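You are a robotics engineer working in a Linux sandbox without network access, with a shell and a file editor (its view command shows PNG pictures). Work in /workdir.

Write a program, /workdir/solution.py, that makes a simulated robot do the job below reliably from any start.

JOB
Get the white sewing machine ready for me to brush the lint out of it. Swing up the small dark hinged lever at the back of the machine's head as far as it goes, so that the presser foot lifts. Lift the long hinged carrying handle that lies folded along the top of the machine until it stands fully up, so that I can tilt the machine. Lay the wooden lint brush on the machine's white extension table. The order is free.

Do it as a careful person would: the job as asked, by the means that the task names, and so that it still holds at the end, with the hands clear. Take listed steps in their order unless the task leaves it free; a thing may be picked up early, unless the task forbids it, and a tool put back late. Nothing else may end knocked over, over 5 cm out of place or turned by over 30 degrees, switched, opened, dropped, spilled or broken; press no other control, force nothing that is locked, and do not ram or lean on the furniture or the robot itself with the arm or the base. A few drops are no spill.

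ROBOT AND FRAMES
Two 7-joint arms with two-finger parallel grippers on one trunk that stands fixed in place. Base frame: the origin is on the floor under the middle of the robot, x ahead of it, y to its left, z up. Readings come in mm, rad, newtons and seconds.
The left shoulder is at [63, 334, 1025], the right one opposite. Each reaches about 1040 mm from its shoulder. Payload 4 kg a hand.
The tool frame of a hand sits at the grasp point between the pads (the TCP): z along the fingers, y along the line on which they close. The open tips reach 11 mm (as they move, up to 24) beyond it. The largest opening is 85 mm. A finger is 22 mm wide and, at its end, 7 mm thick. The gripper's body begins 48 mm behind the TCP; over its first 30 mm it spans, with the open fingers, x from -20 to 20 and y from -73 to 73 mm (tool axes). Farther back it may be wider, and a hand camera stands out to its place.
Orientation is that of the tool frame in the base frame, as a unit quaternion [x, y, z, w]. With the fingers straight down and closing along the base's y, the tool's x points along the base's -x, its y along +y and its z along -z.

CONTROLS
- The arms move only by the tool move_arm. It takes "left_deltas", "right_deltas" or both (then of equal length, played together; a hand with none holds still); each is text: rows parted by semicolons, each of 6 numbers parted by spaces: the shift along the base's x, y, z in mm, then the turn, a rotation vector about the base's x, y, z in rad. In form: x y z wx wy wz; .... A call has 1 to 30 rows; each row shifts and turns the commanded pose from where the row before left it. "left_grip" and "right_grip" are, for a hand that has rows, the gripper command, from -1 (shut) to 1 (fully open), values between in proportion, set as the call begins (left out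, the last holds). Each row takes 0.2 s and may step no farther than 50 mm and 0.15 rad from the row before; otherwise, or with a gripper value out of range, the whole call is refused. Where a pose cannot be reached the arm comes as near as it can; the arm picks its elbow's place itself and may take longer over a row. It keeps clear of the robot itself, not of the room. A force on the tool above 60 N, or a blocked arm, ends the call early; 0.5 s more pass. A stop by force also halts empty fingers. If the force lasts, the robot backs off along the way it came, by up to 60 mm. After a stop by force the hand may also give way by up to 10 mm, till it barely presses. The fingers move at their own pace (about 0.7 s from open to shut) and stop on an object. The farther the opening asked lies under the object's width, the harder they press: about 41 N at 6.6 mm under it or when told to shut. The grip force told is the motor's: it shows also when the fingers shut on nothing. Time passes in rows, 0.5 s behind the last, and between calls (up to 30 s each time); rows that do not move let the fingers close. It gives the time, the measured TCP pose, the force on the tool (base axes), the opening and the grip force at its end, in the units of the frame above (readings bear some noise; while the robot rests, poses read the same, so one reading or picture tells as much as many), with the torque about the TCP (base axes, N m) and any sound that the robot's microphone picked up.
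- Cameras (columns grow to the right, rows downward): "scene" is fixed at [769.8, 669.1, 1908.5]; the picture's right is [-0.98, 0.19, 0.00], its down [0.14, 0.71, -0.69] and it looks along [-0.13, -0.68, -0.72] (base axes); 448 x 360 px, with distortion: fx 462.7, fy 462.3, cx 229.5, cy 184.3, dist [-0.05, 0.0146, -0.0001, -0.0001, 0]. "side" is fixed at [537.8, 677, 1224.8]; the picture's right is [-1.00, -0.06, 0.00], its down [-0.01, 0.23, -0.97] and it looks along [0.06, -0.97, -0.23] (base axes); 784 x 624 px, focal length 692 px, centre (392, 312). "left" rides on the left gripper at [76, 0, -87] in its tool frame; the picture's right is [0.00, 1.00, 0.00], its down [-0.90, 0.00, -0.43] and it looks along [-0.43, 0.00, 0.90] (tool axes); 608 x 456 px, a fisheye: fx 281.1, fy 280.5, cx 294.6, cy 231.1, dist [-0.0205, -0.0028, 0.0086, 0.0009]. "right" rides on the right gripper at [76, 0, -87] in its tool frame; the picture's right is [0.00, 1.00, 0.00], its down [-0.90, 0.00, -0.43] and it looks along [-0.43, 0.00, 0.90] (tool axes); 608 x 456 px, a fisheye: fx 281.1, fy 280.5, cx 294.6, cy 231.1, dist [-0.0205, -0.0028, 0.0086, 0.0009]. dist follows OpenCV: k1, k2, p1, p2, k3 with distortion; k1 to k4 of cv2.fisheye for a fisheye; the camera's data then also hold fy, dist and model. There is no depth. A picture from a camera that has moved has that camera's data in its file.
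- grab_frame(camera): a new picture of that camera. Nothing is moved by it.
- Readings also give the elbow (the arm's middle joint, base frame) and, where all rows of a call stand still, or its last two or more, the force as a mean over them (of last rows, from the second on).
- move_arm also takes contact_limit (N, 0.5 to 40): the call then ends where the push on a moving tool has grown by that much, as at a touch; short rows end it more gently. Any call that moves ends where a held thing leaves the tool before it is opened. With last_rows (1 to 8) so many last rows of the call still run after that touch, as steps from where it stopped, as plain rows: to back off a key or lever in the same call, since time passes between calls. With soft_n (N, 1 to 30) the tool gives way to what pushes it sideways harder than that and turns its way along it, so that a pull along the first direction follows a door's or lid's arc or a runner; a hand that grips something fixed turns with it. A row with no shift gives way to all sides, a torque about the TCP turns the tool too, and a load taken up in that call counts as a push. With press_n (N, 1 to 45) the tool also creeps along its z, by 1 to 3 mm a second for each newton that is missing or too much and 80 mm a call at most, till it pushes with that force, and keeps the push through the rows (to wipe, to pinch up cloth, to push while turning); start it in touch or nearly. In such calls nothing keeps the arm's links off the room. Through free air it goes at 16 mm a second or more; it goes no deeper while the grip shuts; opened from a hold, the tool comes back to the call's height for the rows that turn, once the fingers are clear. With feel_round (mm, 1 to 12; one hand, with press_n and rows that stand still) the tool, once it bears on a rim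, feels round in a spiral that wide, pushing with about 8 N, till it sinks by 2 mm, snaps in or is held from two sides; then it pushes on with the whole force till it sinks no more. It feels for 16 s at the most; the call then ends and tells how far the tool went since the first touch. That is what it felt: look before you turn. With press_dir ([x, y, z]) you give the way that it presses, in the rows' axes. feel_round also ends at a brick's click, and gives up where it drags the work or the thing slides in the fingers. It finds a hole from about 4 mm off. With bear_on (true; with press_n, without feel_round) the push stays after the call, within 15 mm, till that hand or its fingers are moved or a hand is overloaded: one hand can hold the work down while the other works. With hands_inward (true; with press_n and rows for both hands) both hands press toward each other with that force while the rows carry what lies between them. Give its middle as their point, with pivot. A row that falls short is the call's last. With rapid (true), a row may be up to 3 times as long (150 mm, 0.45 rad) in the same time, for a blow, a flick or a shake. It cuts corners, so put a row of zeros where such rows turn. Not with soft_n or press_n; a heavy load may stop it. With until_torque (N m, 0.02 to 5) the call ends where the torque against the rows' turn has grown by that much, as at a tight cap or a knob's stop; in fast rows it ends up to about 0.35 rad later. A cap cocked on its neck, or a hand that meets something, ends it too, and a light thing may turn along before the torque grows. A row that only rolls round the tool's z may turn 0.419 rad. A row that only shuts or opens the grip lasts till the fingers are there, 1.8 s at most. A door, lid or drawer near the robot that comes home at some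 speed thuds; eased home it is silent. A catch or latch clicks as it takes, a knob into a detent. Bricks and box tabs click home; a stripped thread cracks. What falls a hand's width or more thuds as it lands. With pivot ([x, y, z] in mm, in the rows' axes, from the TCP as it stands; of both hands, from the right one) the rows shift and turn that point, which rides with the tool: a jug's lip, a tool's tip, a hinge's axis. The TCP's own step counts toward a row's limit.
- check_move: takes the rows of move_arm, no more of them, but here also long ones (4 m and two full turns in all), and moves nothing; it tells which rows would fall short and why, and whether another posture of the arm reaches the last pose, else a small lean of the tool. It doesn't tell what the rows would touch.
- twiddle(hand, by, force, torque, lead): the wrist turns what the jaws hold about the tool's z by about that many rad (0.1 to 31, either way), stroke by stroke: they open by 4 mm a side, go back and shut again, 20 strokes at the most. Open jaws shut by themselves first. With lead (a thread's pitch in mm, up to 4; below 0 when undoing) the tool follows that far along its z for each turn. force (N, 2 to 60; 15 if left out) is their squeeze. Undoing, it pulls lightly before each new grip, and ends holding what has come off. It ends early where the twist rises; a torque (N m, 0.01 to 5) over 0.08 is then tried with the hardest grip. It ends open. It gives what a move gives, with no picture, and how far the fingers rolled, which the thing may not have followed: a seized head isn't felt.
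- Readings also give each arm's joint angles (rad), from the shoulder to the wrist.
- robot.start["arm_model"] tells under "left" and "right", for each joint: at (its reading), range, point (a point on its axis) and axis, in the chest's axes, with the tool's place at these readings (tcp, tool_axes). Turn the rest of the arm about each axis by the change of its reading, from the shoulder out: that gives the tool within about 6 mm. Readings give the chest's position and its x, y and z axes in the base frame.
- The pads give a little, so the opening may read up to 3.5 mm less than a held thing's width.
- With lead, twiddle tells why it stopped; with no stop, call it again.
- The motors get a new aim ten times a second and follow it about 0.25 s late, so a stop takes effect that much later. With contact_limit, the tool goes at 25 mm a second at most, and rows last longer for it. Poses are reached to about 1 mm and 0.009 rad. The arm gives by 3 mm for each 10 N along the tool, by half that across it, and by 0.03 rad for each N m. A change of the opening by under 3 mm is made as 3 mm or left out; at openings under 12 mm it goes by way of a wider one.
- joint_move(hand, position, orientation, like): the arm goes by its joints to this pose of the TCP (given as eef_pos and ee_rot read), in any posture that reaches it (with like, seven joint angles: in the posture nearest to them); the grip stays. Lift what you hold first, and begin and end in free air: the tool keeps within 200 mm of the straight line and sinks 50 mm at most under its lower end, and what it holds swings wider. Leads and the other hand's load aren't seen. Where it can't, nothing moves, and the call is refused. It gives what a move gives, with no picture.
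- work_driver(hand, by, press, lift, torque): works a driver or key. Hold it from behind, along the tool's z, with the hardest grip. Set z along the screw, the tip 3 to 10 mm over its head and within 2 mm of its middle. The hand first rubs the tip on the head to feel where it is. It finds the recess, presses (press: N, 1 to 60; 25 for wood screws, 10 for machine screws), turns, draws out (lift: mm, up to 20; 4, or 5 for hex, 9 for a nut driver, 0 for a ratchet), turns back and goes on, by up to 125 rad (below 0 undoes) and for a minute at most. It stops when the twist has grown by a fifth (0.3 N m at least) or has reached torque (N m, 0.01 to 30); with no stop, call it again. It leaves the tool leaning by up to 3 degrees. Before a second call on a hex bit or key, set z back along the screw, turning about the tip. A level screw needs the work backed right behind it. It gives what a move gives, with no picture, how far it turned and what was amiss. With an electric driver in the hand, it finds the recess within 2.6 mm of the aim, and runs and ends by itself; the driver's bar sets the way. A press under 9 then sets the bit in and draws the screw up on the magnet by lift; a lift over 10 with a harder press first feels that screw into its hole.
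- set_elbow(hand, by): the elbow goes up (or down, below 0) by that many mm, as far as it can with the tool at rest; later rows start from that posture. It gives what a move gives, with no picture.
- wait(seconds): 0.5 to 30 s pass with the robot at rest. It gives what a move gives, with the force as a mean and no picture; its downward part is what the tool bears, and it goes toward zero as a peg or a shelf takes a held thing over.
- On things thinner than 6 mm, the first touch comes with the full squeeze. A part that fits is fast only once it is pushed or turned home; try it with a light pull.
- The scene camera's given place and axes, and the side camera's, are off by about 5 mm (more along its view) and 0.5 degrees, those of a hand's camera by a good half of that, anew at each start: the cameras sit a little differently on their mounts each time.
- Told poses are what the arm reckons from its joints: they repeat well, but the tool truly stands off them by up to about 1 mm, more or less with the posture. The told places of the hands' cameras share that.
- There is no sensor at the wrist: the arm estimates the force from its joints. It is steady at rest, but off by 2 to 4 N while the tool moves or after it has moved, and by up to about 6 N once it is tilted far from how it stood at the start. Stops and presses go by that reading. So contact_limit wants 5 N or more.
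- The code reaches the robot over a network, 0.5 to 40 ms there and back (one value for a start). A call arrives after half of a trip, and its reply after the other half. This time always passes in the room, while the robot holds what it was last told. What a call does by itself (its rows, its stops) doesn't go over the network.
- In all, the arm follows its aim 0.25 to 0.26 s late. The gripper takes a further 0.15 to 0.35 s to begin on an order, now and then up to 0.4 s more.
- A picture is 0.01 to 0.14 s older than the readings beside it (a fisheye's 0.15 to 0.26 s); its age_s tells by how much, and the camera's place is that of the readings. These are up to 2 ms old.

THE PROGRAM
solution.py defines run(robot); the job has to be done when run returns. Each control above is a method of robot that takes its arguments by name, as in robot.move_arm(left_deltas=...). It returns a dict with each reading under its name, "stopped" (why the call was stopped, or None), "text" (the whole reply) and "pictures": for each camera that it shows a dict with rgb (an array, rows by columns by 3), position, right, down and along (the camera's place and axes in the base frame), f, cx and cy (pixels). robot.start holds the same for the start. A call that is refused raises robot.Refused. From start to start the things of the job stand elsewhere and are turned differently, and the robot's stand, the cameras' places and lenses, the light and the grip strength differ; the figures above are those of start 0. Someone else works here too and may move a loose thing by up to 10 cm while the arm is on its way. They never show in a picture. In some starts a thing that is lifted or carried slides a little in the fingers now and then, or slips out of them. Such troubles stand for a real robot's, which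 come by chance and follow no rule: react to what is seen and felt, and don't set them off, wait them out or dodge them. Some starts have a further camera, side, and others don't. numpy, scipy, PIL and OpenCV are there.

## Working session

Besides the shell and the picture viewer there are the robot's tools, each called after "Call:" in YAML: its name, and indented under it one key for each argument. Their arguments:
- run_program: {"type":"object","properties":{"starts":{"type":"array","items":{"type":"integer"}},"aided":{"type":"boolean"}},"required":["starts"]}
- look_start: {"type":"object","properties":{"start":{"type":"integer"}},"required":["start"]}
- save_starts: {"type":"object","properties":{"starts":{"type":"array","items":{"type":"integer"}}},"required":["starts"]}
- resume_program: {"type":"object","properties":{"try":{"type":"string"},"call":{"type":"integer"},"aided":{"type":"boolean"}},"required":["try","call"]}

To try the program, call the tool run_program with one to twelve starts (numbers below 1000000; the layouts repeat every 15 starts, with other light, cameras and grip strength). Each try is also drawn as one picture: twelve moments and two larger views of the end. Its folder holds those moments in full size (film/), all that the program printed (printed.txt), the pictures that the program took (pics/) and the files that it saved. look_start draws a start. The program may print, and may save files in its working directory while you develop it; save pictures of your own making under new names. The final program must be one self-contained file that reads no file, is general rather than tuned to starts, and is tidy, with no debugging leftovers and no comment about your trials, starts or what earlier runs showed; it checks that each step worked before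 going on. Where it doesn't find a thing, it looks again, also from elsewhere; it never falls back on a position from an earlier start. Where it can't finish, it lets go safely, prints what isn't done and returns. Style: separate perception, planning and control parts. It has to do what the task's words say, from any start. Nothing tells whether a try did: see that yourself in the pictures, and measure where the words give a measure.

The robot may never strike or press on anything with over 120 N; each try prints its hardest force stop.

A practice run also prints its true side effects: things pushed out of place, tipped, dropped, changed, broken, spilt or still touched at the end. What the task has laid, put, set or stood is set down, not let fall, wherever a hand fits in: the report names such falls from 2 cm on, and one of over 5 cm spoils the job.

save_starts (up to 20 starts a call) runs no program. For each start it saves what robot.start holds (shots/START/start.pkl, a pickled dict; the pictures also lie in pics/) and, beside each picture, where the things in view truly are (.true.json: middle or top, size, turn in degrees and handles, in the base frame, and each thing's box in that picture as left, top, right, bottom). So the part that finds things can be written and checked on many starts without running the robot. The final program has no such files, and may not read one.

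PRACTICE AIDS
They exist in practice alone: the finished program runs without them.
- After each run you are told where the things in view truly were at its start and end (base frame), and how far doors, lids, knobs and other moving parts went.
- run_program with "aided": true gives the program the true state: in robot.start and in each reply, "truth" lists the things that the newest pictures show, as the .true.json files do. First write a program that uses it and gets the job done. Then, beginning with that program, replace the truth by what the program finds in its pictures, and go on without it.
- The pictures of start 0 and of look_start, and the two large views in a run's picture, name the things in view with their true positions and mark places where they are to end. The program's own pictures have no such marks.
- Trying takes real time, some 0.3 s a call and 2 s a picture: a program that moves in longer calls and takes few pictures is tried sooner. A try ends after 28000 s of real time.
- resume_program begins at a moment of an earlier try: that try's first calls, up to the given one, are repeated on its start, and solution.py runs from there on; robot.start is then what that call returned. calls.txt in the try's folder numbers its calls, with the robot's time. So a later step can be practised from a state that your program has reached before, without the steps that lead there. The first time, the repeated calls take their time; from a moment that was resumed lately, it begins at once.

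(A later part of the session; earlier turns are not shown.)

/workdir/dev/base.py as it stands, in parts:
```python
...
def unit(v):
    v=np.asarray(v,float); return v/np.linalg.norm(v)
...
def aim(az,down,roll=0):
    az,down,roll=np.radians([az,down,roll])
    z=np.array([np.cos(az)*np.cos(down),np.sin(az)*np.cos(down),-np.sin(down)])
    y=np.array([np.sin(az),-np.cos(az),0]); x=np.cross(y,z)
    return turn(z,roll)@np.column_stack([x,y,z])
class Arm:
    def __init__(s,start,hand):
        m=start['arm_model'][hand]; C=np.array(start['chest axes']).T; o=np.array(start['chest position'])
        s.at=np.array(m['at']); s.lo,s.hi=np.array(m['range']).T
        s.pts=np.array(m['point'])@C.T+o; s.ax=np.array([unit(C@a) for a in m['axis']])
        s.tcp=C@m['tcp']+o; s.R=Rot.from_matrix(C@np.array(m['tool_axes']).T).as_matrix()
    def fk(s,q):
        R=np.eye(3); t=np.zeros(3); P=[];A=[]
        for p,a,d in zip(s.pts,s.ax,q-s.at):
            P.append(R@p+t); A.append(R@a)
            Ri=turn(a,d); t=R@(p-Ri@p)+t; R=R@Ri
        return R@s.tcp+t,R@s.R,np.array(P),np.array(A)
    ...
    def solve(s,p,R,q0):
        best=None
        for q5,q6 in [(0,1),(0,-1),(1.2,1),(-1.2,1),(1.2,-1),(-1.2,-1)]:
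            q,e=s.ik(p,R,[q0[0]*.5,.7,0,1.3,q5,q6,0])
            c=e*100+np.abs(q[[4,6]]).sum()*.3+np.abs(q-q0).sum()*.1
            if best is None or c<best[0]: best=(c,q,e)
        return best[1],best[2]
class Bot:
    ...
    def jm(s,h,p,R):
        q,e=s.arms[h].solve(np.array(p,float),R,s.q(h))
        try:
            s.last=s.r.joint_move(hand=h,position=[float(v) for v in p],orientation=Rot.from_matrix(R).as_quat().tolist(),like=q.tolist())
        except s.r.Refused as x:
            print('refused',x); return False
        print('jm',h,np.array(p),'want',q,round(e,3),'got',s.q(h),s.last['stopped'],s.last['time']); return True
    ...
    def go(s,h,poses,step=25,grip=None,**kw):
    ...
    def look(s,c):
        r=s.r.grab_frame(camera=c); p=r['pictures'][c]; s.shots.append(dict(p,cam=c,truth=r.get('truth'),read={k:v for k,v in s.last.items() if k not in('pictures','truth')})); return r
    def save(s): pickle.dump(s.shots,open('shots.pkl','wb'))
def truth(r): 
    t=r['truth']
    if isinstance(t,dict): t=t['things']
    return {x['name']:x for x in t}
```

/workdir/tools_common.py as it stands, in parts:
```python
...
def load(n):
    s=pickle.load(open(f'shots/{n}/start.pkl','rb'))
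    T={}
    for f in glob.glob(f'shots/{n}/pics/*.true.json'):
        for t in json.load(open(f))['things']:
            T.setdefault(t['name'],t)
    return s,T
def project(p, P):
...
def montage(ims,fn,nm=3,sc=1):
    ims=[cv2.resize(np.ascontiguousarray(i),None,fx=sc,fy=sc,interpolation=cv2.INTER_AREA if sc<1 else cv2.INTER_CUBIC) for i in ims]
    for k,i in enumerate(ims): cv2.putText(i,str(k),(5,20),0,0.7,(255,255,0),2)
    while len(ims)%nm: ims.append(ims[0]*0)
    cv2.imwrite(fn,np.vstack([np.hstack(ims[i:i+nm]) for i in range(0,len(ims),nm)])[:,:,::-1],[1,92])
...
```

View /workdir/v/a.jpg

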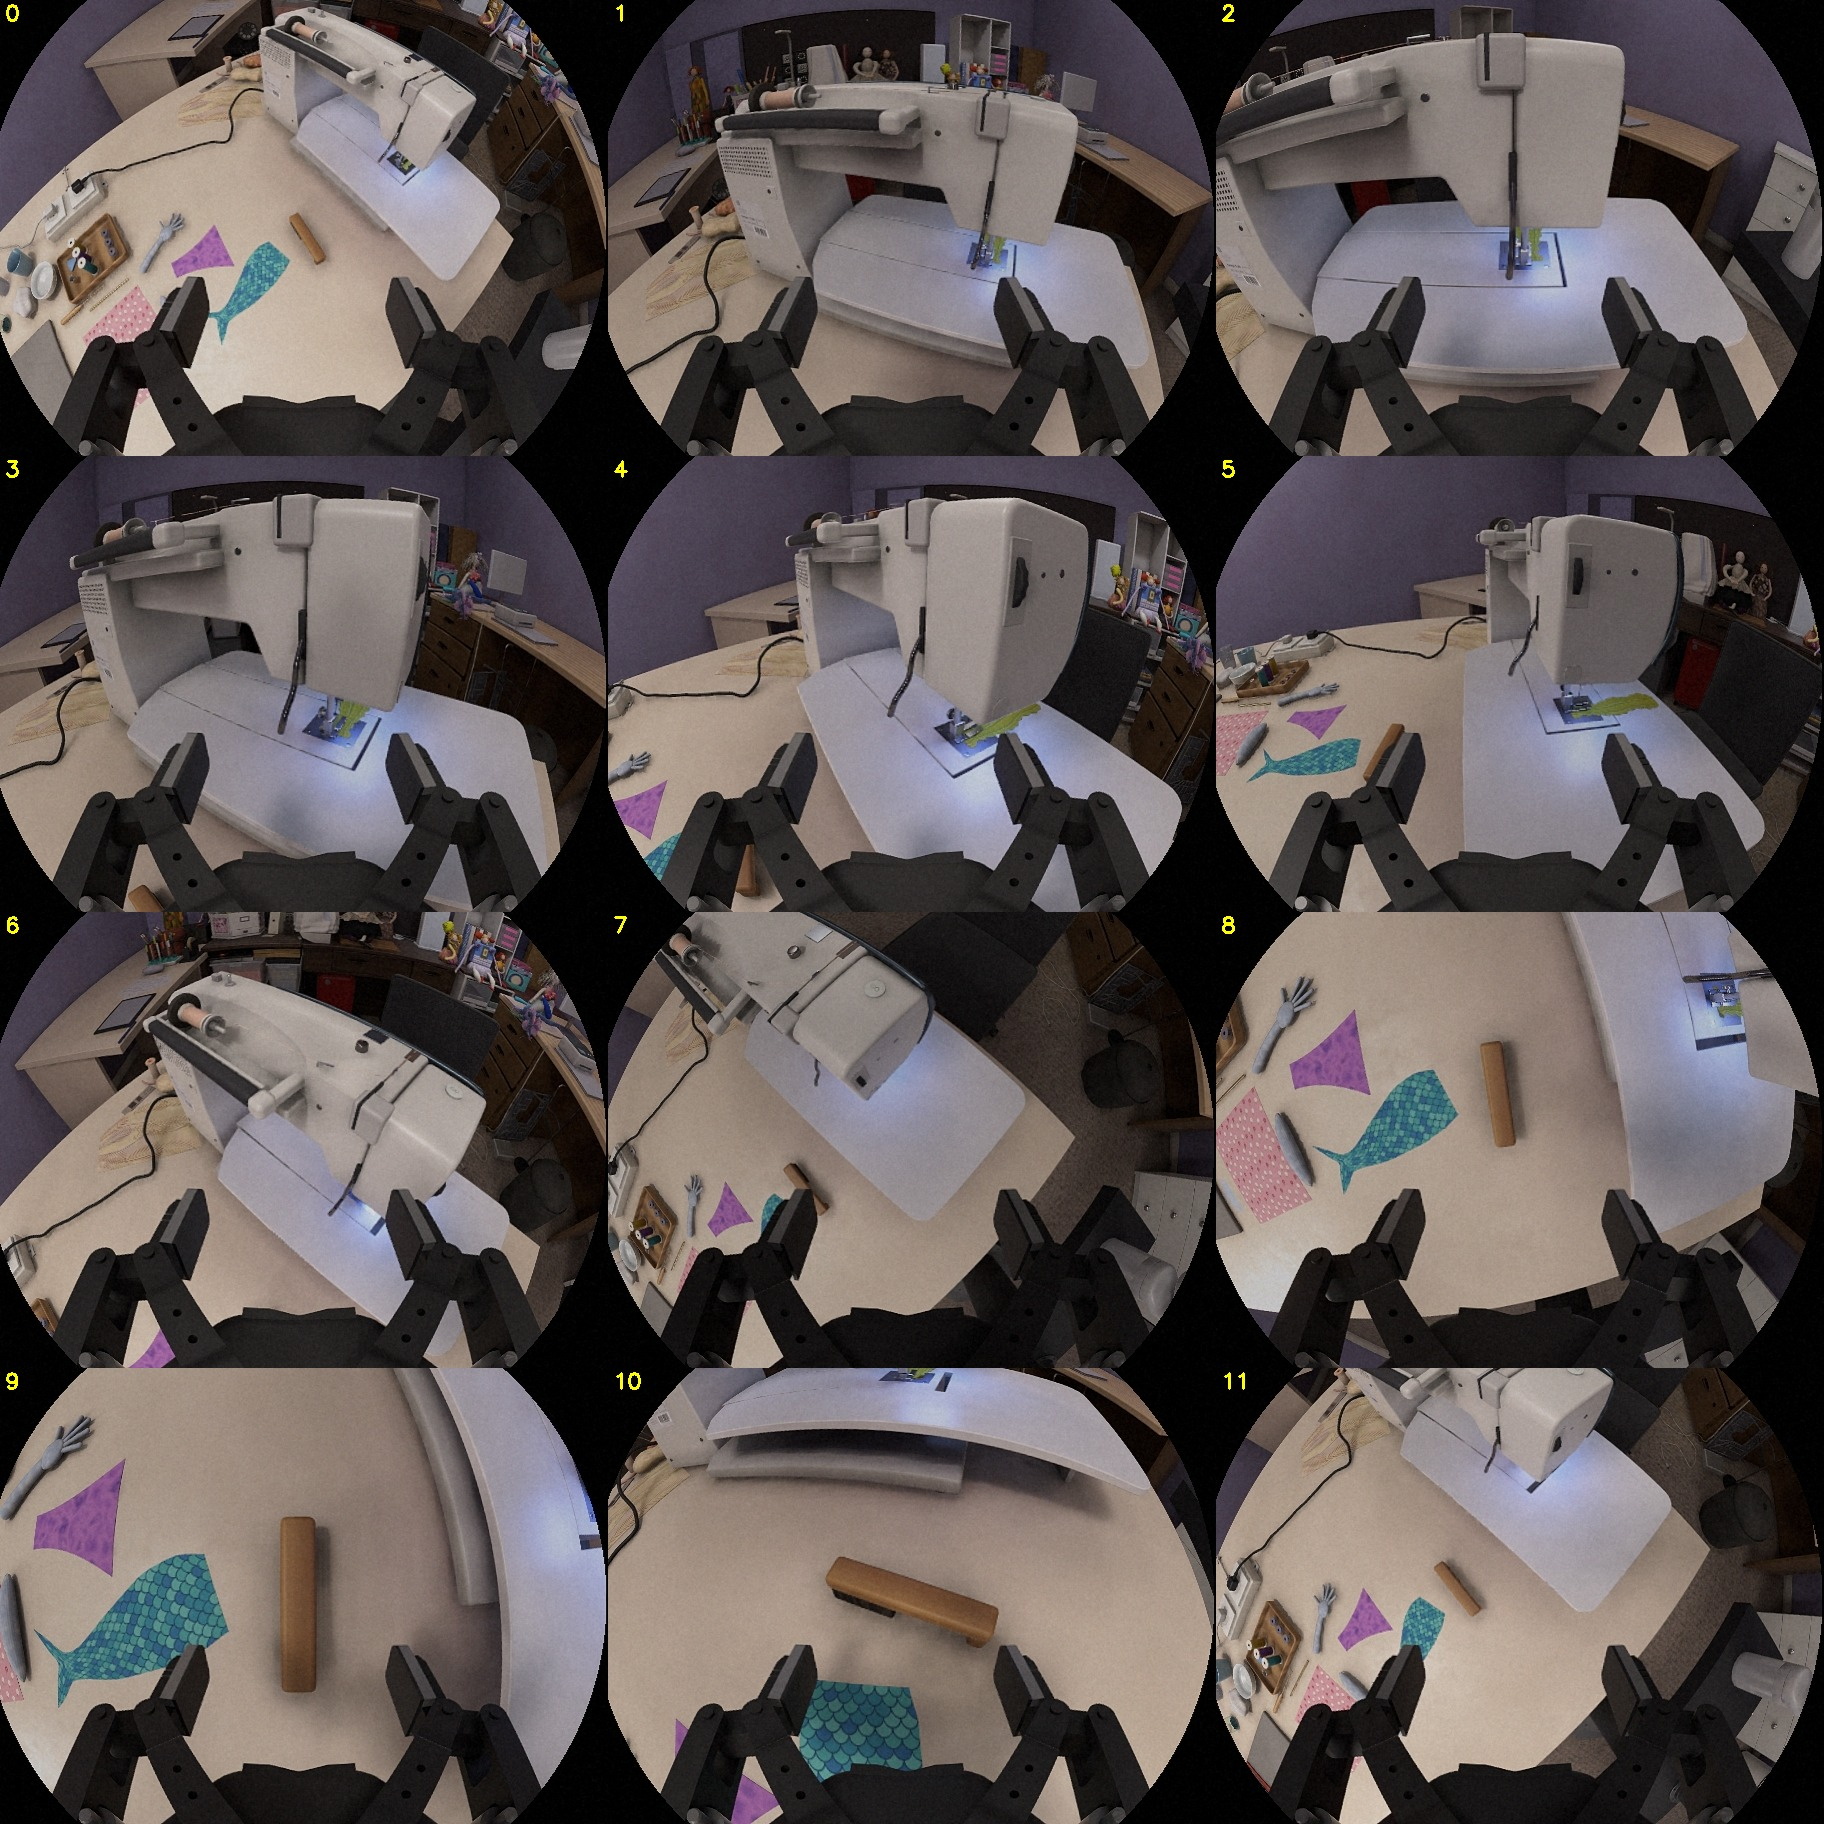

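```bash
cd /workdir; cat >> tools_common.py <<'E'
def ortho(p,O,axes,fixed,ra,rb,sc,grid=20,flip=False):
    a=np.arange(ra[0],ra[1],1/sc); b=np.arange(rb[1],rb[0],-1/sc)
    A,B=np.meshgrid(a,b); P=np.zeros(A.shape+(3,)); P[...,axes[0]]=A; P[...,axes[1]]=B; P[...,3-sum(axes)]=fixed
    uv=project(p,P.reshape(-1,3)+O).reshape(A.shape+(2,)).astype(np.float32)
    im=cv2.remap(p['rgb'],uv,None,cv2.INTER_CUBIC); ov=im.copy()
    for g in range(-1000,1000,grid):
        x=int(round((g-ra[0])*sc)); y=int(round((rb[1]-g)*sc))
        cv2.line(ov,(x,0),(x,9999),(0,255,255),1); cv2.line(ov,(0,y),(9999,y),(0,255,255),1)
    im=cv2.addWeighted(im,.8,ov,.2,0)
    for g in range(-1000,1000,grid):
        x=int(round((g-ra[0])*sc)); y=int(round((rb[1]-g)*sc))
        cv2.putText(im,str(g),(x+1,im.shape[0]-3),0,.35,(255,0,0),1); cv2.putText(im,str(g),(0,y-1),0,.35,(255,0,0),1)
    return im
E
python3 -c "
from tools_common import *
S=pickle.load(open('runs/002_start0/shots.pkl','rb'))
O=np.array([700,-250,750.])
s,T=load(0)
a=ortho(S[2],O,(0,2),6,(-110,130),(100,320),3)
b=ortho(S[4],O,(1,2),-5.5,(-20,70),(110,220),6,10)
c=ortho(S[5],O,(1,2),-5.5,(-20,70),(110,220),6,10)
d=ortho(S[1],O,(0,2),52,(40,380),(200,320),3)
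e=ortho(S[4],O,(1,2),72,(-30,100),(240,300),6,10)
f=ortho(s['pictures']['side'],O,(0,2),42,(-200,400),(-10,330),3)
cv2.imwrite('v/a.jpg',np.vstack([np.hstack([a,b,c]),np.hstack([d,e]),f])[:,:,::-1],[1,92])
"
```

```text
(no output)
```

View /workdir/v/a.jpg

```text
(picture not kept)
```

```bash
cd /workdir; cat > dev/t1.py <<'E'
import sys; sys.path[:0]=['.','dev']
from base import *
from tools_common import *
np.set_printoptions(precision=2)
s,T=load(0); a=Arm(s,'left')
q=np.array([0.76,0.91,0.28,1.28,-0.08,0.56,-0.38]); p0,R0=a.fk(q)[:2]
q1=np.array([-0.367, 1.473, -1.206, 1.267, 0.452, 0.569, 1.164]); p1,R1=a.fk(q1)[:2]
print(p0,p1)
w=Rot.from_matrix(R1@R0.T).as_rotvec()
for t in np.linspace(0,1,100):
    p=p0+t*(p1-p0); R=Rot.from_rotvec(w*t).as_matrix()@R0
    for i in range(3):
        pp,RR,P,A=a.fk(q); e=np.r_[(p-pp)/300,Rot.from_matrix(R@RR.T).as_rotvec()]
        J=np.vstack([np.cross(A,pp-P).T/300,A.T]); q=q+J.T@np.linalg.solve(J@J.T+1e-3*np.eye(6),e)
print(q,q1)
H=np.array([890,-250,1022.]); q0=np.array([1.29,1.03,0.02,1.67,-1.22,-1.3,0.41]); p0=a.fk(q0)[0]
for tgt,az,dn,d in [(H+[-110,55,0],-5,-15,220),(H+[-110,55,0],-25,-20,90),(H+[-80,50,0],-60,-20,90),(H+[-80,50,0],-50,30,120)]:
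    R=aim(az,dn); p=tgt-R[:,2]*d; q,e=a.solve(p,R,q0)
    P=np.array([a.fk(q0+t*(q-q0))[0] for t in np.linspace(0,1,20)]); u=unit(p-p0)
    print(p,q,e,np.linalg.norm(np.cross(P-p0,u),axis=1).max(),P[:,2].min())
ims=[]
for n,c,h in [(0,'side','left'),(14,'side','left'),(6,'side','left'),(19,'side','left'),(15,'side','left'),(12,'side','left')]:
    s,T=load(n); O=np.array(s[h+'_eef_pos'])
    ims.append(ortho(s['pictures'][c],O,(1,2) if n in(19,15) else (0,2),0,(-120,90),(-30,390),1.4))
montage(ims,'v/a.jpg',6)
E
python3 dev/t1.py
```

```text
[669.79 -40.12 827.65] [689.12  12.65 802.26]
[-0.37  1.48 -1.21  1.27  0.46  0.57  1.16] [-0.37  1.47 -1.21  1.27  0.45  0.57  1.16]
[ 568.3  -176.48  965.06] [ 1.16  1.22  0.01  1.5  -1.02 -1.61  0.37] 6.8214540536219415e-06 3.18437832054535 930.9759119045565
[ 703.35 -159.26  991.22] [ 0.77  1.22  0.01  1.49 -0.31 -1.5   0.13] 5.294371719554214e-06 17.368640510857148 930.9759119045565
[ 767.71 -126.76  991.22] [ 0.35  1.31  0.01  1.18  0.66 -1.4  -0.41] 4.796778919337604e-06 87.37038472352866 930.9759119045565
[ 743.2  -120.39 1082.  ] [ 0.44  0.7  -0.01  1.22 -1.07  0.42  1.26] 1.656540934767451e-05 91.66687754957296 912.358614405586
```

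View /workdir/v/a.jpg

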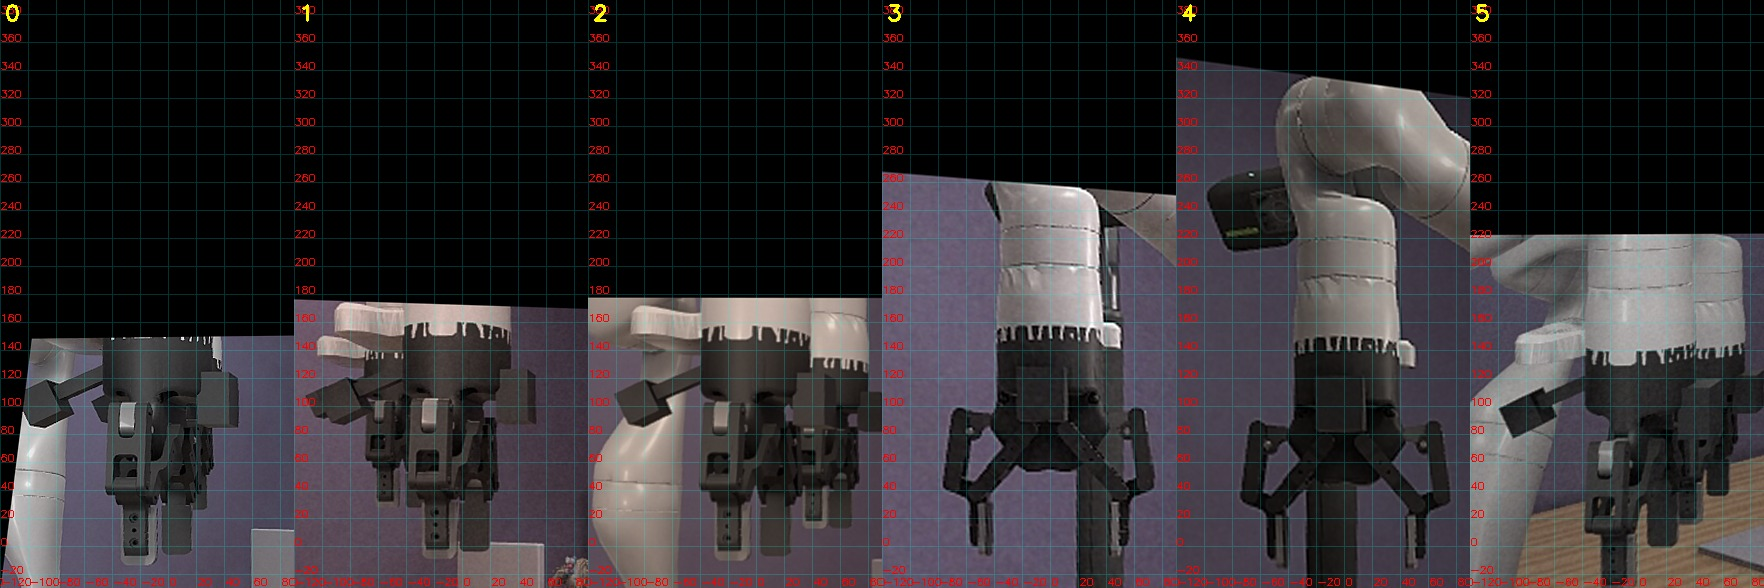

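```bash
cd /workdir; python3 -c "
from tools_common import *
S=pickle.load(open('runs/002_start0/shots.pkl','rb'))
for i,s in enumerate(S):
    t=s['truth']; t=t['things'] if isinstance(t,dict) else t
    print(i,s['read']['time'],s['read']['left_eef_pos'],s['read']['left_ft_force'],[x.get('top') for x in t if x['name']=='extension table top'],[x['centre'] for x in t if x['name'] in('presser foot lever','lint brush')], [l for l in s['read']['text'].split('\n') if 'sound' in l or 'heard' in l])
"; cat runs/002_start0/calls.txt | sed -n 18,30p
```

```text
0 20.1 [560.4, 100.0, 1149.7] [0.7, -1.6, 1.1] [[550.0, -290.0, 830.0]] [[694.0, -226.0, 904.0], [698.0, -43.0, 763.0]] []
1 26.5 [715.6, -58.5, 979.9] [-0.1, -0.9, 2.1] [[550.0, -290.0, 830.0]] [[694.0, -226.0, 904.0], [698.0, -43.0, 763.0]] []
2 28.4 [692.7, -136.5, 932.0] [-2.1, -2.7, 1.1] [[550.0, -290.0, 830.0]] [[694.0, -226.0, 904.0], [698.0, -43.0, 763.0]] []
3 31.8 [643.2, -147.4, 923.6] [0.5, -1.3, 1.7] [[550.0, -290.0, 830.0]] [[694.0, -226.0, 904.0], [698.0, -43.0, 763.0]] []
4 35.6 [597.9, -169.6, 924.5] [0.7, -1.6, 1.9] [[550.0, -290.0, 830.0]] [[694.0, -226.0, 904.0], [698.0, -43.0, 763.0]] []
5 38.7 [505.6, -188.1, 931.9] [0.8, -0.4, 1.8] [[550.0, -290.0, 830.0]] [[694.0, -226.0, 904.0], [698.0, -43.0, 763.0]] []
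6 38.7 [505.6, -188.1, 931.9] [0.8, -0.4, 1.8] [[550.0, -290.0, 830.0]] [[694.0, -226.0, 904.0], [698.0, -43.0, 763.0]] []
7 38.7 [505.6, -188.1, 931.9] [0.8, -0.4, 1.8] [[550.0, -290.0, 830.0]] [[694.0, -226.0, 904.0], [698.0, -43.0, 763.0]] []
8 38.7 [505.6, -188.1, 931.9] [0.8, -0.4, 1.8] [[550.0, -290.0, 830.0]] [[694.0, -226.0, 904.0], [698.0, -43.0, 763.0]] []
9 44.5 [743.2, -120.1, 1081.6] [0.0, -1.0, 0.4] [[606.0, -279.0, 830.0]] [[760.0, -219.0, 904.0], [698.0, -43.0, 763.0]] []
10 48.7 [594.5, -198.8, 1132.1] [1.2, 1.7, 0.0] [[606.0, -279.0, 830.0]] [[760.0, -219.0, 904.0], [698.0, -43.0, 763.0]] []
11 51.2 [595.2, -68.8, 1132.1] [0.8, -0.4, 1.1] [[606.0, -279.0, 830.0]] [[760.0, -219.0, 904.0], [698.0, -43.0, 763.0]] []
12 54.0 [677.5, -46.7, 953.2] [0.8, 0.3, 0.4] [[606.0, -279.0, 830.0]] [[760.0, -219.0, 904.0], [698.0, -43.0, 763.0]] []
13 56.3 [668.9, -37.0, 827.4] [3.1, -0.6, 1.0] [[606.0, -279.0, 830.0]] [[760.0, -219.0, 904.0], [698.0, -43.0, 763.0]] []
14 59.5 [689.5, 12.9, 802.9] [1.1, -2.3, 0.6] [[606.0, -279.0, 830.0]] [[760.0, -219.0, 904.0], [698.0, -43.0, 763.0]] []
18 44.5 s grab_frame
19 48.7 s joint_move
20 48.7 s grab_frame
21 51.2 s joint_move
22 51.2 s grab_frame
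23 54.0 s move_arm
24 54.0 s grab_frame
25 56.3 s move_arm
26 56.3 s grab_frame
27 59.5 s move_arm
28 59.5 s grab_frame
29 59.5 s check_move
30 59.5 s check_move
```

```bash
cd /workdir; cat > dev/p1_model.py <<'E'
"""Get a sewing machine ready for cleaning: presser foot lever up, carrying handle up,
lint brush laid on the extension table.

Parts: shapes (what the things are like), perception (where they are), planning (how an arm
gets there without touching anything else) and control (doing and checking each step).
Lengths are in mm, angles in rad unless a name or a call says degrees.
"""
from collections import namedtuple
from itertools import product

import cv2
import numpy as np
from scipy.optimize import least_squares
from scipy.spatial.transform import Rotation

# ======================================================================================
# Geometry
# ======================================================================================

X, Y, Z = np.eye(3)
HANDS = ("left", "right")
Pose = namedtuple("Pose", "point axes")


def unit(v):
    v = np.asarray(v, float)
    return v / np.linalg.norm(v, axis=-1, keepdims=True)


def turn(rotvec):
    return Rotation.from_rotvec(rotvec).as_matrix()


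def turn_between(a, b):
    """Rotation vector that takes the axes a to the axes b."""
    return Rotation.from_matrix(b @ np.swapaxes(a, -1, -2)).as_rotvec()


def tool_axes(heading, dip, roll=0.0):
    """Fingers along a heading, dipped below level; the camera is on top at no roll (degrees)."""
    level = np.column_stack([Z, -Y, X])
    return Rotation.from_euler("ZYX", [heading, dip, roll], degrees=True).as_matrix() @ level


def shifted(pose, by):
    return Pose(pose.point + by, pose.axes)


def backed(pose, distance):
    """The pose drawn back along the fingers."""
    return shifted(pose, -distance * pose.axes[:, 2])


def between(a, b, count):
    """So many poses on the straight way from a (left out) to b."""
    spin = turn_between(a.axes, b.axes)
    return [Pose(a.point + t * (b.point - a.point), turn(t * spin) @ a.axes)
            for t in np.arange(1, count + 1) / count]


# ======================================================================================
# Shapes
# ======================================================================================
# The machine's own frame: the origin is on the desk under the head's back, x runs from the
# head toward the handwheel, y points out of the back, z is up. Both hinges run along x.

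LEVER_HINGE = np.array([-6.0, 6.0, 195.0])
LEVER_TRAVEL = np.radians(60)
LEVER_ROD = np.array([[-6.3, 15, 178.5], [-6, 17.5, 168], [-5.8, 19.5, 158], [-5.5, 24, 149.5],
                      [-5.2, 30, 142], [-5, 34, 134], [-5, 35.5, 126]])
LEVER_UNDERSIDE = np.array([-5.0, 29.5, 136.5])

HANDLE_HINGE = np.array([194.0, 0.0, 272.0])
HANDLE_TRAVEL = np.radians(88)
BAR_MIDDLE = np.array([194.0, 52.0, 272.0])
BAR_HALF = np.array([109.0, 11.0, 9.0])

TABLE_TOP = 80.0
TABLE_FREE_MIDDLE = np.array([-165.0, -40.0, TABLE_TOP])
TABLE_FREE_HALF = np.array([85.0, 130.0])

MACHINE_BOXES = np.array([
    [[-84, -108, 150], [30, 8, 296]],     # head
    [[-15, 0, 253], [19, 15, 293]],       # take-up cover
    [[30, -108, 192], [335, 8, 305]],     # arm
    [[62, 0, 238], [340, 32, 259]],       # ledge under the handle
    [[208, -130, 0], [390, 46, 256]],     # pillar and handwheel
    [[165, -5, 259], [290, 40, 313]],     # thread spool
    [[-254, -178, 0], [218, 96, 80]],     # extension table and bed
], float)

BRUSH_LENGTH, BRUSH_WIDTH, BRUSH_HEIGHT = 110.0, 22.0, 26.0


def swung(points, hinge, angle):
    """Points of a hinged part at this angle, in the machine's frame."""
    return (np.asarray(points) - hinge) @ turn(X * angle).T + hinge


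class Machine:
    """Where the sewing machine stands, and how far its two hinged parts are raised."""

    def __init__(self, origin, yaw, lever=0.0, handle=0.0):
        self.origin, self.yaw = np.asarray(origin, float), float(yaw)
        self.axes = turn(Z * yaw)
        self.lever, self.handle = lever, handle

    def to_base(self, points):
        return np.asarray(points) @ self.axes.T + self.origin

    def to_own(self, points):
        return (np.asarray(points) - self.origin) @ self.axes

    def pose(self, own):
        return Pose(self.to_base(own.point), self.axes @ own.axes)


E
cat > dev/p3_plan.py <<'E'
# ======================================================================================
# Planning
# ======================================================================================

FULL_OPENING = 85.0


def finger_reach(opening):
    """How far the tips stand beyond the TCP: their linkage moves them out as they shut."""
    return np.sqrt(57.0 ** 2 - (opening / 2 - 5.2) ** 2) - 32.0


def hand_balls(opening):
    """Balls (x, y, z, radius; tool frame) that cover the two pads, and the rest of the hand."""
    half, tip, shut = opening / 2, finger_reach(opening), 1 - opening / FULL_OPENING
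    joint = np.array([half + 25.5, tip - 51])
    knuckle = np.array([62 - 7 * shut ** 2, -87 + 24 * shut])
    pads, rest = [], []
    for sx, sy in product((-1, 1), repeat=2):
        pads += [(7 * sx, sy * (half + 4), tip - back, 5) for back in (4, 16, 28)]
        rest.append((12 * sx, sy * (half + 8), tip - 45, 8))
        rest += [(8 * sx, sy * y, z, 8) for y, z in np.linspace(joint, knuckle, 4)]
    rest += [(0, 0, -70, 24), (84, 0, -104, 26), (52, 0, -118, 14), (-42, 0, -103, 28)]
    rest += [(58, y, -153, 28) for y in (-25, 25)]
    rest += [(0, 0, z, 42) for z in np.linspace(-112, -275, 6)]
    return np.array(pads, float), np.array(rest, float)


def placed(balls, points, axes):
    """Balls of the tool frame at each of several tool poses."""
    middles = points[:, None] + balls[:, :3] @ np.swapaxes(axes, 1, 2)
    return np.dstack([middles, np.broadcast_to(balls[:, 3], middles.shape[:2])])


class Arm:
    """Kinematics of one arm. Postures come in batches, as rows of seven joint angles."""

    TURN_WEIGHT = 300.0

    def __init__(self, start, hand):
        model = start["arm_model"][hand]
        chest_axes, chest = np.array(start["chest axes"]), np.array(start["chest position"])
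        self.zero = np.array(model["at"])
        self.low, self.high = np.array(model["range"]).T
        self.joints = np.array(model["point"]) @ chest_axes + chest
        self.joint_axes = unit(np.array(model["axis"]) @ chest_axes)
        self.tcp = np.array(model["tcp"]) @ chest_axes + chest
        self.tool = Rotation.from_matrix((np.array(model["tool_axes"]) @ chest_axes).T).as_matrix()
        self.shoulder = self.joints[1]

    def chain(self, postures):
        """Joint points, joint axes, TCP and tool axes of each posture."""
        axes, shift = np.tile(np.eye(3), (len(postures), 1, 1)), np.zeros((len(postures), 3))
        joints, joint_axes = [], []
        for point, axis, angles in zip(self.joints, self.joint_axes, (postures - self.zero).T):
            joints.append(axes @ point + shift)
            joint_axes.append(axes @ axis)
            axes = axes @ turn(np.outer(angles, axis))
            shift = joints[-1] - axes @ point
        return (np.stack(joints, 1), np.stack(joint_axes, 1),
                axes @ self.tcp + shift, axes @ self.tool)

    def pose(self, posture):
        _, _, points, axes = self.chain(posture[None])
        return Pose(points[0], axes[0])

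    def track(self, postures, points, axes, rounds):
        """Least joint motion to the tool poses, as the robot's own rows do it; and the miss."""
        for left in range(rounds, -1, -1):
            joints, joint_axes, tcp, tool = self.chain(postures)
            error = np.hstack([(points - tcp) / self.TURN_WEIGHT, turn_between(tool, axes)])
            if not left:
                return postures, np.linalg.norm(error, axis=1) * self.TURN_WEIGHT
            sweep = np.cross(joint_axes, tcp[:, None] - joints) / self.TURN_WEIGHT
            slope = np.dstack([sweep, joint_axes])
            normal = np.swapaxes(slope, 1, 2) @ slope + 1e-3 * np.eye(6)
            step = (slope @ np.linalg.solve(normal, error[..., None]))[..., 0]
            postures = postures + step / np.maximum(1, 2 * np.abs(step).max(1, keepdims=True))

    def seeds(self, pose):
        """Elbow-up guesses for a pose, with the elbow and the wrist set in several ways."""
        wrist = pose.point - pose.axes[:, 2] * np.linalg.norm(self.tcp - self.joints[5])
        dx, dy, _ = wrist - self.shoulder
        swing = np.arctan2(dy, dx) * np.sign(self.joint_axes[0, 2])
        return np.array([[swing + lean, 0.7, 0.0, 1.3, roll, bend, 0.0] for lean, (roll, bend)
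                         in product((-0.6, 0.0, 0.6), ((0.8, 1.2), (-0.8, 1.2),
                                                       (0.8, -1.2), (-0.8, -1.2)))])

    def slack(self, postures):
        """How far the joint nearest to an end of its range is from that end."""
        return np.minimum(postures - self.low, self.high - postures).min(-1)

    def balls(self, postures, opening):
        """Balls over the pads, the rest of the hand and the arm's links, for each posture."""
        joints, _, points, axes = self.chain(postures)
        middles = np.concatenate([np.linspace(joints[:, 1], joints[:, 3], 8, axis=1)[:, 1:],
                                  np.linspace(joints[:, 3], joints[:, 5], 8, axis=1)[:, 1:]], 1)
        radii = np.concatenate([np.full(7, 62.0), np.linspace(60, 50, 7)])
        links = np.dstack([middles, np.broadcast_to(radii, middles.shape[:2])])
        pads, rest = hand_balls(opening)
        return placed(pads, points, axes), placed(rest, points, axes), links


def gap_to_boxes(middles, radii, boxes):
    outside = np.maximum(boxes[:, 0] - middles[..., None, :], middles[..., None, :] - boxes[:, 1])
    distance = np.linalg.norm(np.maximum(outside, 0), axis=-1) + np.minimum(outside.max(-1), 0)
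    return (distance.min(-1) - radii).min(-1)


def gap_to_balls(balls, others):
    distance = np.linalg.norm(balls[..., None, :3] - others[:, :3], axis=-1) - others[:, 3]
    return (distance.min(-1) - balls[..., 3]).min(-1)


def string_of_balls(a, b, count, radius):
    return np.column_stack([np.linspace(a, b, count), np.full(count, radius)])


E
cat > dev/t2.py <<'E'
exec(open('dev/p1_model.py').read()+open('dev/p3_plan.py').read())
pads,rest=hand_balls(0); res=[]
for az,dip,roll in product([-20,-25,-30,-35,-40,-45],[5,10,15,20,25,30],[-90,-60,-45,-30,-15,0,15,30,45]):
    R=tool_axes(az,dip,roll)
    n=np.array([0,.6,.8]); edge=np.array([11*np.sign(R[:,0]@n),7*np.sign(R[:,1]@n),24-14])
    P=[swung(LEVER_UNDERSIDE,LEVER_HINGE,a)-R@edge for a in np.radians([-7,0,20,40,60])]
    P+=[P[0]-R[:,2]*d for d in (10,20,40,80)]
    P=np.array(P); B=placed(np.vstack([pads,rest]),P,np.tile(R,(len(P),1,1)))
    res.append((az,round(gap_to_boxes(B[...,:3],B[...,3],MACHINE_BOXES).min(),1),dip,roll))
for az in [-20,-25,-30,-35,-40,-45]:
    print(az,sorted([(float(r[1]),r[2],r[3]) for r in res if r[0]==az])[::-1][:7])
E
python3 dev/t2.py
```

```text
-20 [(6.5, 15, 45), (2.3, 10, 45), (1.3, 15, 15), (0.0, 20, 45), (-0.6, 15, 30), (-1.3, 15, -90), (-2.3, 10, -90)]
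-25 [(8.0, 15, 45), (4.1, 15, 15), (3.3, 15, 30), (2.3, 10, 45), (1.6, 20, 45), (1.1, 15, -90), (0.7, 20, 15)]
-30 [(9.6, 15, 45), (7.9, 15, 30), (4.2, 20, 45), (4.1, 15, 15), (3.3, 15, -90), (2.9, 20, 15), (2.3, 10, 45)]
-35 [(9.9, 15, 30), (9.6, 15, 45), (8.6, 20, 45), (7.4, 20, 30), (6.2, 20, 15), (5.1, 15, -90), (4.7, 15, -45)]
-40 [(14.1, 20, 45), (14.1, 20, 30), (12.9, 15, 30), (11.6, 20, 15), (9.6, 15, 45), (9.6, 15, -45), (8.8, 25, 15)]
-45 [(20.4, 20, 30), (17.2, 20, 45), (16.6, 15, 30), (16.0, 20, 15), (14.0, 25, 15), (13.8, 25, 30), (12.9, 25, 45)]
```

```bash
cd /workdir; cat > dev/e2.py <<'E'
def run(robot):
    b=Bot(robot); T=truth(robot.start)
    O=np.array(T['carrying handle']['pivot'])-[190,0,272]
    h='right'
    def state(r=None):
        T=truth(r or b.last); print('   ->',[(k[:9],T[k].get('now'),T[k].get('pivot')) for k in ('presser foot lever','carrying handle') if k in T],[l for l in b.last['text'].split('\n') if 'sound' in l or 'heard' in l])
    p,R=b.pose('left'); b.go('left',[([330,430,1200],R)],step=45)
    R=aim(-45,20,30); edge=np.array([11,-7,6.])
    LH=np.array([-6,6,195.]); U=np.array([1,23.5,-58.5]); X=np.array([1.,0,0])
    P=lambda a: O+LH+turn(X,np.radians(a))@U-R@edge
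    b.jm(h,O+[-160,170,380],R)
    b.go(h,[(P(-8)-R[:,2]*130,R)]); b.look(h)
    b.go(h,[(P(-8)-R[:,2]*60,R)],step=10,grip=-1)
    b.go(h,[(P(-8),R)],step=10); b.look(h); b.look('side'); state()
    for a in [0,5,15,25,35,45,50,54,57,60,62,64]:
        b.go(h,[(P(a),R)],step=3,contact_limit=15); state()
        if a in(25,60): b.look(h); state(b.look('side'))
    b.go(h,[(P(50),R)],step=3); state()
    b.go(h,[(P(50)-R[:,2]*100,R)],step=10); b.look(h); state(b.look('side'))
    HH=np.array([140,0,272.]); R0=aim(-40,0,-90); w=34
    def Q(a,gap=0):
        A=turn(X,np.radians(a)); return O+HH+A@(np.array([0,48,-9+w/2-gap])-R0[:,2]*23.7),A@R0
    p,R=Q(0,8)
    b.jm(h,p-R[:,2]*120,R); b.look(h)
    b.go(h,[(p-R[:,2]*60,R)],step=10,grip=w/42.5-1)
    b.go(h,[(p,R)],step=10,contact_limit=10); b.look(h); b.look('side')
    a0=0
    for a in [0,10,30,50,70,80,85,88,90,92]:
        b.go(h,[Q(t) for t in np.linspace(a0,a,2+int((a-a0)/4))[1:]],step=5,contact_limit=12); state(); a0=a
        if a in(50,88): b.look(h); state(b.look('side'))
    p,R=Q(88,8); b.go(h,[(p,R)],step=3); state()
    b.go(h,[(p-R[:,2]*100,R)],step=10); b.last=robot.wait(seconds=5); b.look(h); state(b.look('side'))
    b.save()
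E
cat dev/base.py dev/e2.py > solution.py
```

```text
(no output)
```

Call:
run_program:
  starts: [0]
  aided: true

```text
start 0: the program ran to its end; ended at 74 s after 53 calls; force stops 0; side effects: presser lever was not taken as far as it goes; picture: runs/003_start0/film.png
truly, at the start (base frame, mm): presser foot lever middle [694.0, -226.0, 904.0], turned to 0.5 degrees (shut 0.0, open 60.0); carrying handle middle [892.0, -203.0, 1022.0], turned to -0.0 degrees (shut 0.0, open 88.0); lint brush middle [698.0, -43.0, 763.0], turned -11.0 degrees; extension table top top [550.0, -290.0, 830.0], turned 180.0 degrees; foot pressure wheel middle [637.0, -252.0, 993.0], turned to 0.0 degrees (shut 0.0, open 90.0); start-stop key middle [655.0, -315.0, 1041.0], slid to -0.0 (shut 0.0, open 2.0)
truly, at the end (base frame, mm): presser foot lever middle [694.0, -226.0, 904.0], turned to 0.7 degrees (shut 0.0, open 60.0); carrying handle middle [892.0, -248.0, 1069.0], turned to 88.0 degrees (shut 0.0, open 88.0); lint brush middle [698.0, -43.0, 763.0], turned -11.0 degrees; extension table top top [550.0, -290.0, 830.0], turned 180.0 degrees; thread tension knob middle [749.0, -300.0, 1044.0], turned to 60.0 degrees (shut 0.0, open 120.0); start-stop key middle [655.0, -315.0, 1041.0], slid to -0.0 (shut 0.0, open 2.0); spool cap middle [893.0, -232.0, 1039.0], turned 90.0 degrees; foot pressure wheel middle [637.0, -252.0, 993.0], turned to 0.0 degrees (shut 0.0, open 90.0); peach thread spool middle [928.0, -232.0, 1038.0], turned 91.0 degrees; bobbin winder spindle middle [972.0, -314.0, 1046.0], turned to 0.0 degrees (shut 0.0, open 360.0); needle bar middle [681.0, -292.0, 880.0], slid to 0.5 (shut 0.0, open 27.0); bobbin winder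 lever middle [1004.0, -313.0, 1046.0], slid to 0.0 (shut 0.0, open 10.0); sewing machine middle [835.0, -270.0, 906.0], turned 180.0 degrees; presser foot middle [682.0, -277.0, 860.0], slid to 0.1 (shut 0.0, open 9.0); presser foot sole middle [682.0, -290.0, 832.0], slid to 1.8 (shut 0.0, open 2.0); upper mermaid body piece middle [678.0, -344.0, 831.0], its own corners [[694.0, -282.0, 830.0], [662.0, -282.0, 831.0], [664.0, -401.0, 831.0], [701.0, -388.0, 831.0]], 100% lying open
truly, parts that move: presser foot lever turns from 0 (shut) to 60 (open) degrees: 0.5 at the start, -0 to 1.1 on the way, 0.7 at the end; carrying handle turns from 0 (shut) to 88 (open) degrees: -0 at the start, -0 to 88 on the way, 88 at the end; foot pressure wheel turns from 0 (shut) to 90 (open) degrees: 0 at the start, 0 to 0 on the way, 0 at the end; start-stop key slides from 0 (shut) to 2 (open) mm: -0 at the start, -0 to -0 on the way, -0 at the end; thread tension knob turns from 0 (shut) to 120 (open) degrees: 60 at the start, 60 to 60 on the way, 60 at the end; needle bar slides from 0 (shut) to 27 (open) mm: 0 at the start, 0 to 0.5 on the way, 0.5 at the end; presser foot slides from 0 (shut) to 9 (open) mm: 0.1 at the start, -0 to 0.2 on the way, 0.1 at the end; presser foot sole slides from 0 (shut) to 2 (open) mm: 1.8 at the start, 1.7 to 1.8 on the way, 1.8 at the end
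0.47  0.88 -0.1   1.14 -1.65 -1.12  2.38] None 55.1
   -> [('presser f', 0.6, [693.0, -244.0, 945.0]), ('carrying ', 28.7, [890.0, -250.0, 1022.0])] []
go right [ 821.6 -214.9 1074.6] err [-0.24  0.58 -0.98] F [-0.2, 0.3, -1.2] w 34.1 q [ 0.32  0.75 -0.22  1.19 -1.8  -0.94  2.32] None 57.6
   -> [('presser f', 0.7, [693.0, -244.0, 945.0]), ('carrying ', 48.4, [890.0, -250.0, 1022.0])] []
   -> [('presser f', 0.7, [693.0, -244.0, 945.0]), ('carrying ', 48.4, [890.0, -250.0, 1022.0])] []
go right [ 821.5 -235.9 1084.4] err [-0.34 -0.01  0.24] F [-1.7, 2.5, 1.7] w 34.1 q [ 0.11  0.66 -0.36  1.23 -2.   -0.74  2.32] None 59.3
   -> [('presser f', 0.7, [693.0, -244.0, 945.0]), ('carrying ', 68.3, [890.0, -250.0, 1022.0])] []
go right [ 821.6 -246.7 1085.3] err [-0.24  0.2  -0.36] F [-2.2, 4.2, -0.6] w 34.1 q [-0.02  0.64 -0.44  1.26 -2.11 -0.64  2.34] None 60.4
   -> [('presser f', 0.7, [693.0, -244.0, 945.0]), ('carrying ', 77.9, [890.0, -250.0, 1022.0])] []
go right [ 822.5 -252.5 1086.4] err [ 0.66 -0.04  0.71] F [-2.3, 3.5, -1.0] w 34.1 q [-0.09  0.64 -0.5   1.26 -2.18 -0.6   2.37] None 61.4
   -> [('presser f', 0.7, [693.0, -244.0, 945.0]), ('carrying ', 83.6, [890.0, -250.0, 1022.0])] []
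go right [ 821.7 -256.4 1085.1] err [-0.14 -0.61 -0.37] F [0.0, 4.1, -1.1] w 34.1 q [-0.14  0.64 -0.53  1.27 -2.21 -0.57  2.38] None 62.8
   -> [('presser f', 0.7, [693.0, -244.0, 945.0]), ('carrying ', 86.8, [890.0, -250.0, 1022.0])] []
   -> [('presser f', 0.7, [693.0, -244.0, 945.0]), ('carrying ', 86.8, [890.0, -250.0, 1022.0])] []
go right [ 821.7 -257.6 1084.9] err [-0.14  0.4  -0.33] F [0.7, 6.1, -2.0] w 34.1 q [-0.16  0.64 -0.55  1.29 -2.23 -0.54  2.37] None 63.5
   -> [('presser f', 0.7, [693.0, -244.0, 945.0]), ('carrying ', 88.0, [890.0, -250.0, 1022.0])] []
go right [ 821.4 -257.8 1084.2] err [-0.44  2.4  -0.72] F [-0.3, 6.2, -2.8] w 34.4 q [-0.19  0.65 -0.57  1.29 -2.26 -0.53  2.39] None 64.3
   -> [('presser f', 0.7, [693.0, -244.0, 945.0]), ('carrying ', 88.0, [890.0, -250.0, 1022.0])] []
go right [ 822.3 -251.8 1086. ] err [ 0.46 -4.01  0.8 ] F [-1.1, 1.7, -1.6] w 34.1 q [-0.12  0.64 -0.52  1.28 -2.19 -0.56  2.34] None 65.6
   -> [('presser f', 0.7, [693.0, -244.0, 945.0]), ('carrying ', 88.0, [890.0, -250.0, 1022.0])] []
go right [ 745.  -244.9 1149.6] err [-0.24  0.65  0.16] F [-0.5, 0.6, -1.3] w 34.1 q [-0.21  0.44 -0.63  1.4  -2.29 -0.66  2.39] None 68.4
   -> [('presser f', 0.7, [693.0, -244.0, 945.0]), ('carrying ', 88.0, [890.0, -250.0, 1022.0])] []
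```

```bash
cd /workdir; head -38 runs/003_start0/printed.txt | sed -e 's/ q \[[^]]*\]//' -e "s/, ('carrying.*//" | cut -c1-200; python3 -c "
from tools_common import *
S=pickle.load(open('runs/003_start0/shots.pkl','rb'))
def crop(s):
    if s['cam']=='side': return cv2.resize(s['rgb'][230:458,170:474],(608,456),interpolation=cv2.INTER_CUBIC)
    return s['rgb']
montage([crop(S[i]) for i in [0,1,2,3,4,6,10,11,15]],'v/a.jpg',3,.8)
"
```

```text
go left [ 329.6  430.2 1199.7] err [-0.4  0.2 -0.3] F [0.8, 0.9, -1.2] w 85.2 None 2.9
jm right [ 540.  -80. 1130.] want [ 1.02  0.62 -0.    1.37 -1.99 -1.64  0.56] 0.0 got [ 1.02  0.62 -0.01  1.38 -1.98 -1.64  0.56] None 13.6
go right [ 601.  -136.5  917.8] err [-0.09 -0.75 -0.27] F [0.2, 1.2, -3.2] w 85.2 None 16.2
go right [ 647.7 -181.9  893.8] err [ 0.1   0.36 -0.33] F [-1.8, 3.0, -0.6] w 0.0 None 18.1
go right [ 674.1 -208.6  879. ] err [-13.37  13.53   5.39] F [-35.5, 12.9, 11.5] w 0.0 None 20.1
   -> [('presser f', -0.0, [693.0, -244.0, 945.0])
go right [ 673.9 -209.3  877.8] err [-13.57   4.46   1.49] F [-7.5, 1.0, 1.3] w 0.0 stopped in row 4 (right hand): the force on the tool changed by as much as was asked; the commanded pose now lies on
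   -> [('presser f', -0.0, [693.0, -244.0, 945.0])
go right [ 673.9 -209.4  877.7] err [-13.57  -0.65  -0.88] F [-5.5, 1.4, 0.5] w 0.0 stopped in row 4 (right hand): the force on the tool changed by as much as was asked; the commanded pose now lies on
   -> [('presser f', -0.0, [693.0, -244.0, 945.0])
go right [ 673.9 -207.6  878.1] err [-13.57  -8.18  -6.29] F [-7.6, -0.1, -0.4] w 0.0 stopped in row 5 (right hand): the force on the tool changed by as much as was asked; the commanded pose now lies 
   -> [('presser f', 1.1, [693.0, -244.0, 945.0])
go right [ 674.8 -202.5  880.2] err [-12.67 -11.26 -11.52] F [-3.6, -0.2, -1.7] w 0.0 stopped in row 6 (right hand): the force on the tool changed by as much as was asked; the commanded pose now lies 
   -> [('presser f', 0.0, [693.0, -244.0, 945.0])
   -> [('presser f', 0.0, [693.0, -244.0, 945.0])
go right [ 676.5 -188.5  888.7] err [-10.97  -4.04 -11.67] F [-1.6, -0.2, -0.1] w 0.0 stopped in row 9 (right hand): the force on the tool changed by as much as was asked; the commanded pose now lies 
   -> [('presser f', 0.6, [693.0, -244.0, 945.0])
go right [ 687.3 -179.   910.9] err [-0.17  0.28  0.84] F [-0.6, 1.5, -2.6] w 0.0 None 30.5
   -> [('presser f', 0.6, [693.0, -244.0, 945.0])
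go right [ 687.3 -177.7  914.3] err [-0.17 -0.36 -0.91] F [-0.3, 1.2, -3.6] w 0.0 None 31.4
   -> [('presser f', 0.6, [693.0, -244.0, 945.0])
go right [ 688.  -175.3  920.7] err [0.53 0.82 1.26] F [-0.9, 0.0, -2.5] w 0.0 None 32.3
   -> [('presser f', 0.6, [693.0, -244.0, 945.0])
go right [ 686.9 -175.3  921.7] err [-0.57  0.1  -0.96] F [0.0, 0.5, -1.7] w 0.0 None 33.0
   -> [('presser f', 0.6, [693.0, -244.0, 945.0])
go right [ 688.1 -175.7  926.9] err [ 0.63 -0.85  0.99] F [-0.3, 0.6, -0.8] w 0.0 None 34.0
   -> [('presser f', 0.6, [693.0, -244.0, 945.0])
   -> [('presser f', 0.6, [693.0, -244.0, 945.0])
go right [ 687.2 -174.2  927.7] err [-0.27  0.38 -0.4 ] F [-0.6, 0.0, -0.5] w 0.0 None 34.7
   -> [('presser f', 0.6, [693.0, -244.0, 945.0])
go right [ 687.4 -174.5  930.1] err [-0.07 -0.12 -0.19] F [-0.8, 0.6, 0.0] w 0.0 None 35.4
   -> [('presser f', 0.6, [693.0, -244.0, 945.0])
go right [ 687.2 -176.9  915. ] err [-0.27  0.44 -0.21] F [0.6, 2.4, -1.6] w 0.0 None 37.1
   -> [('presser f', 0.6, [693.0, -244.0, 945.0])
go right [ 621.4 -111.2  949.7] err [ 0.38 -0.31  0.29] F [1.6, 0.0, -1.3] w 0.0 None 39.6
   -> [('presser f', 0.6, [693.0, -244.0, 945.0])
jm right [ 729.92 -109.63 1022.  ] want [ 0.77  1.06  0.    1.23 -1.5  -1.49  2.41] 0.0 got [ 0.78  1.06  0.03  1.24 -1.52 -1.48  2.41] None 46.5
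go right [ 776.2 -148.6 1022.2] err [ 0.32 -0.4   0.2 ] F [2.2, 1.5, -1.6] w 34.1 None 48.5
```

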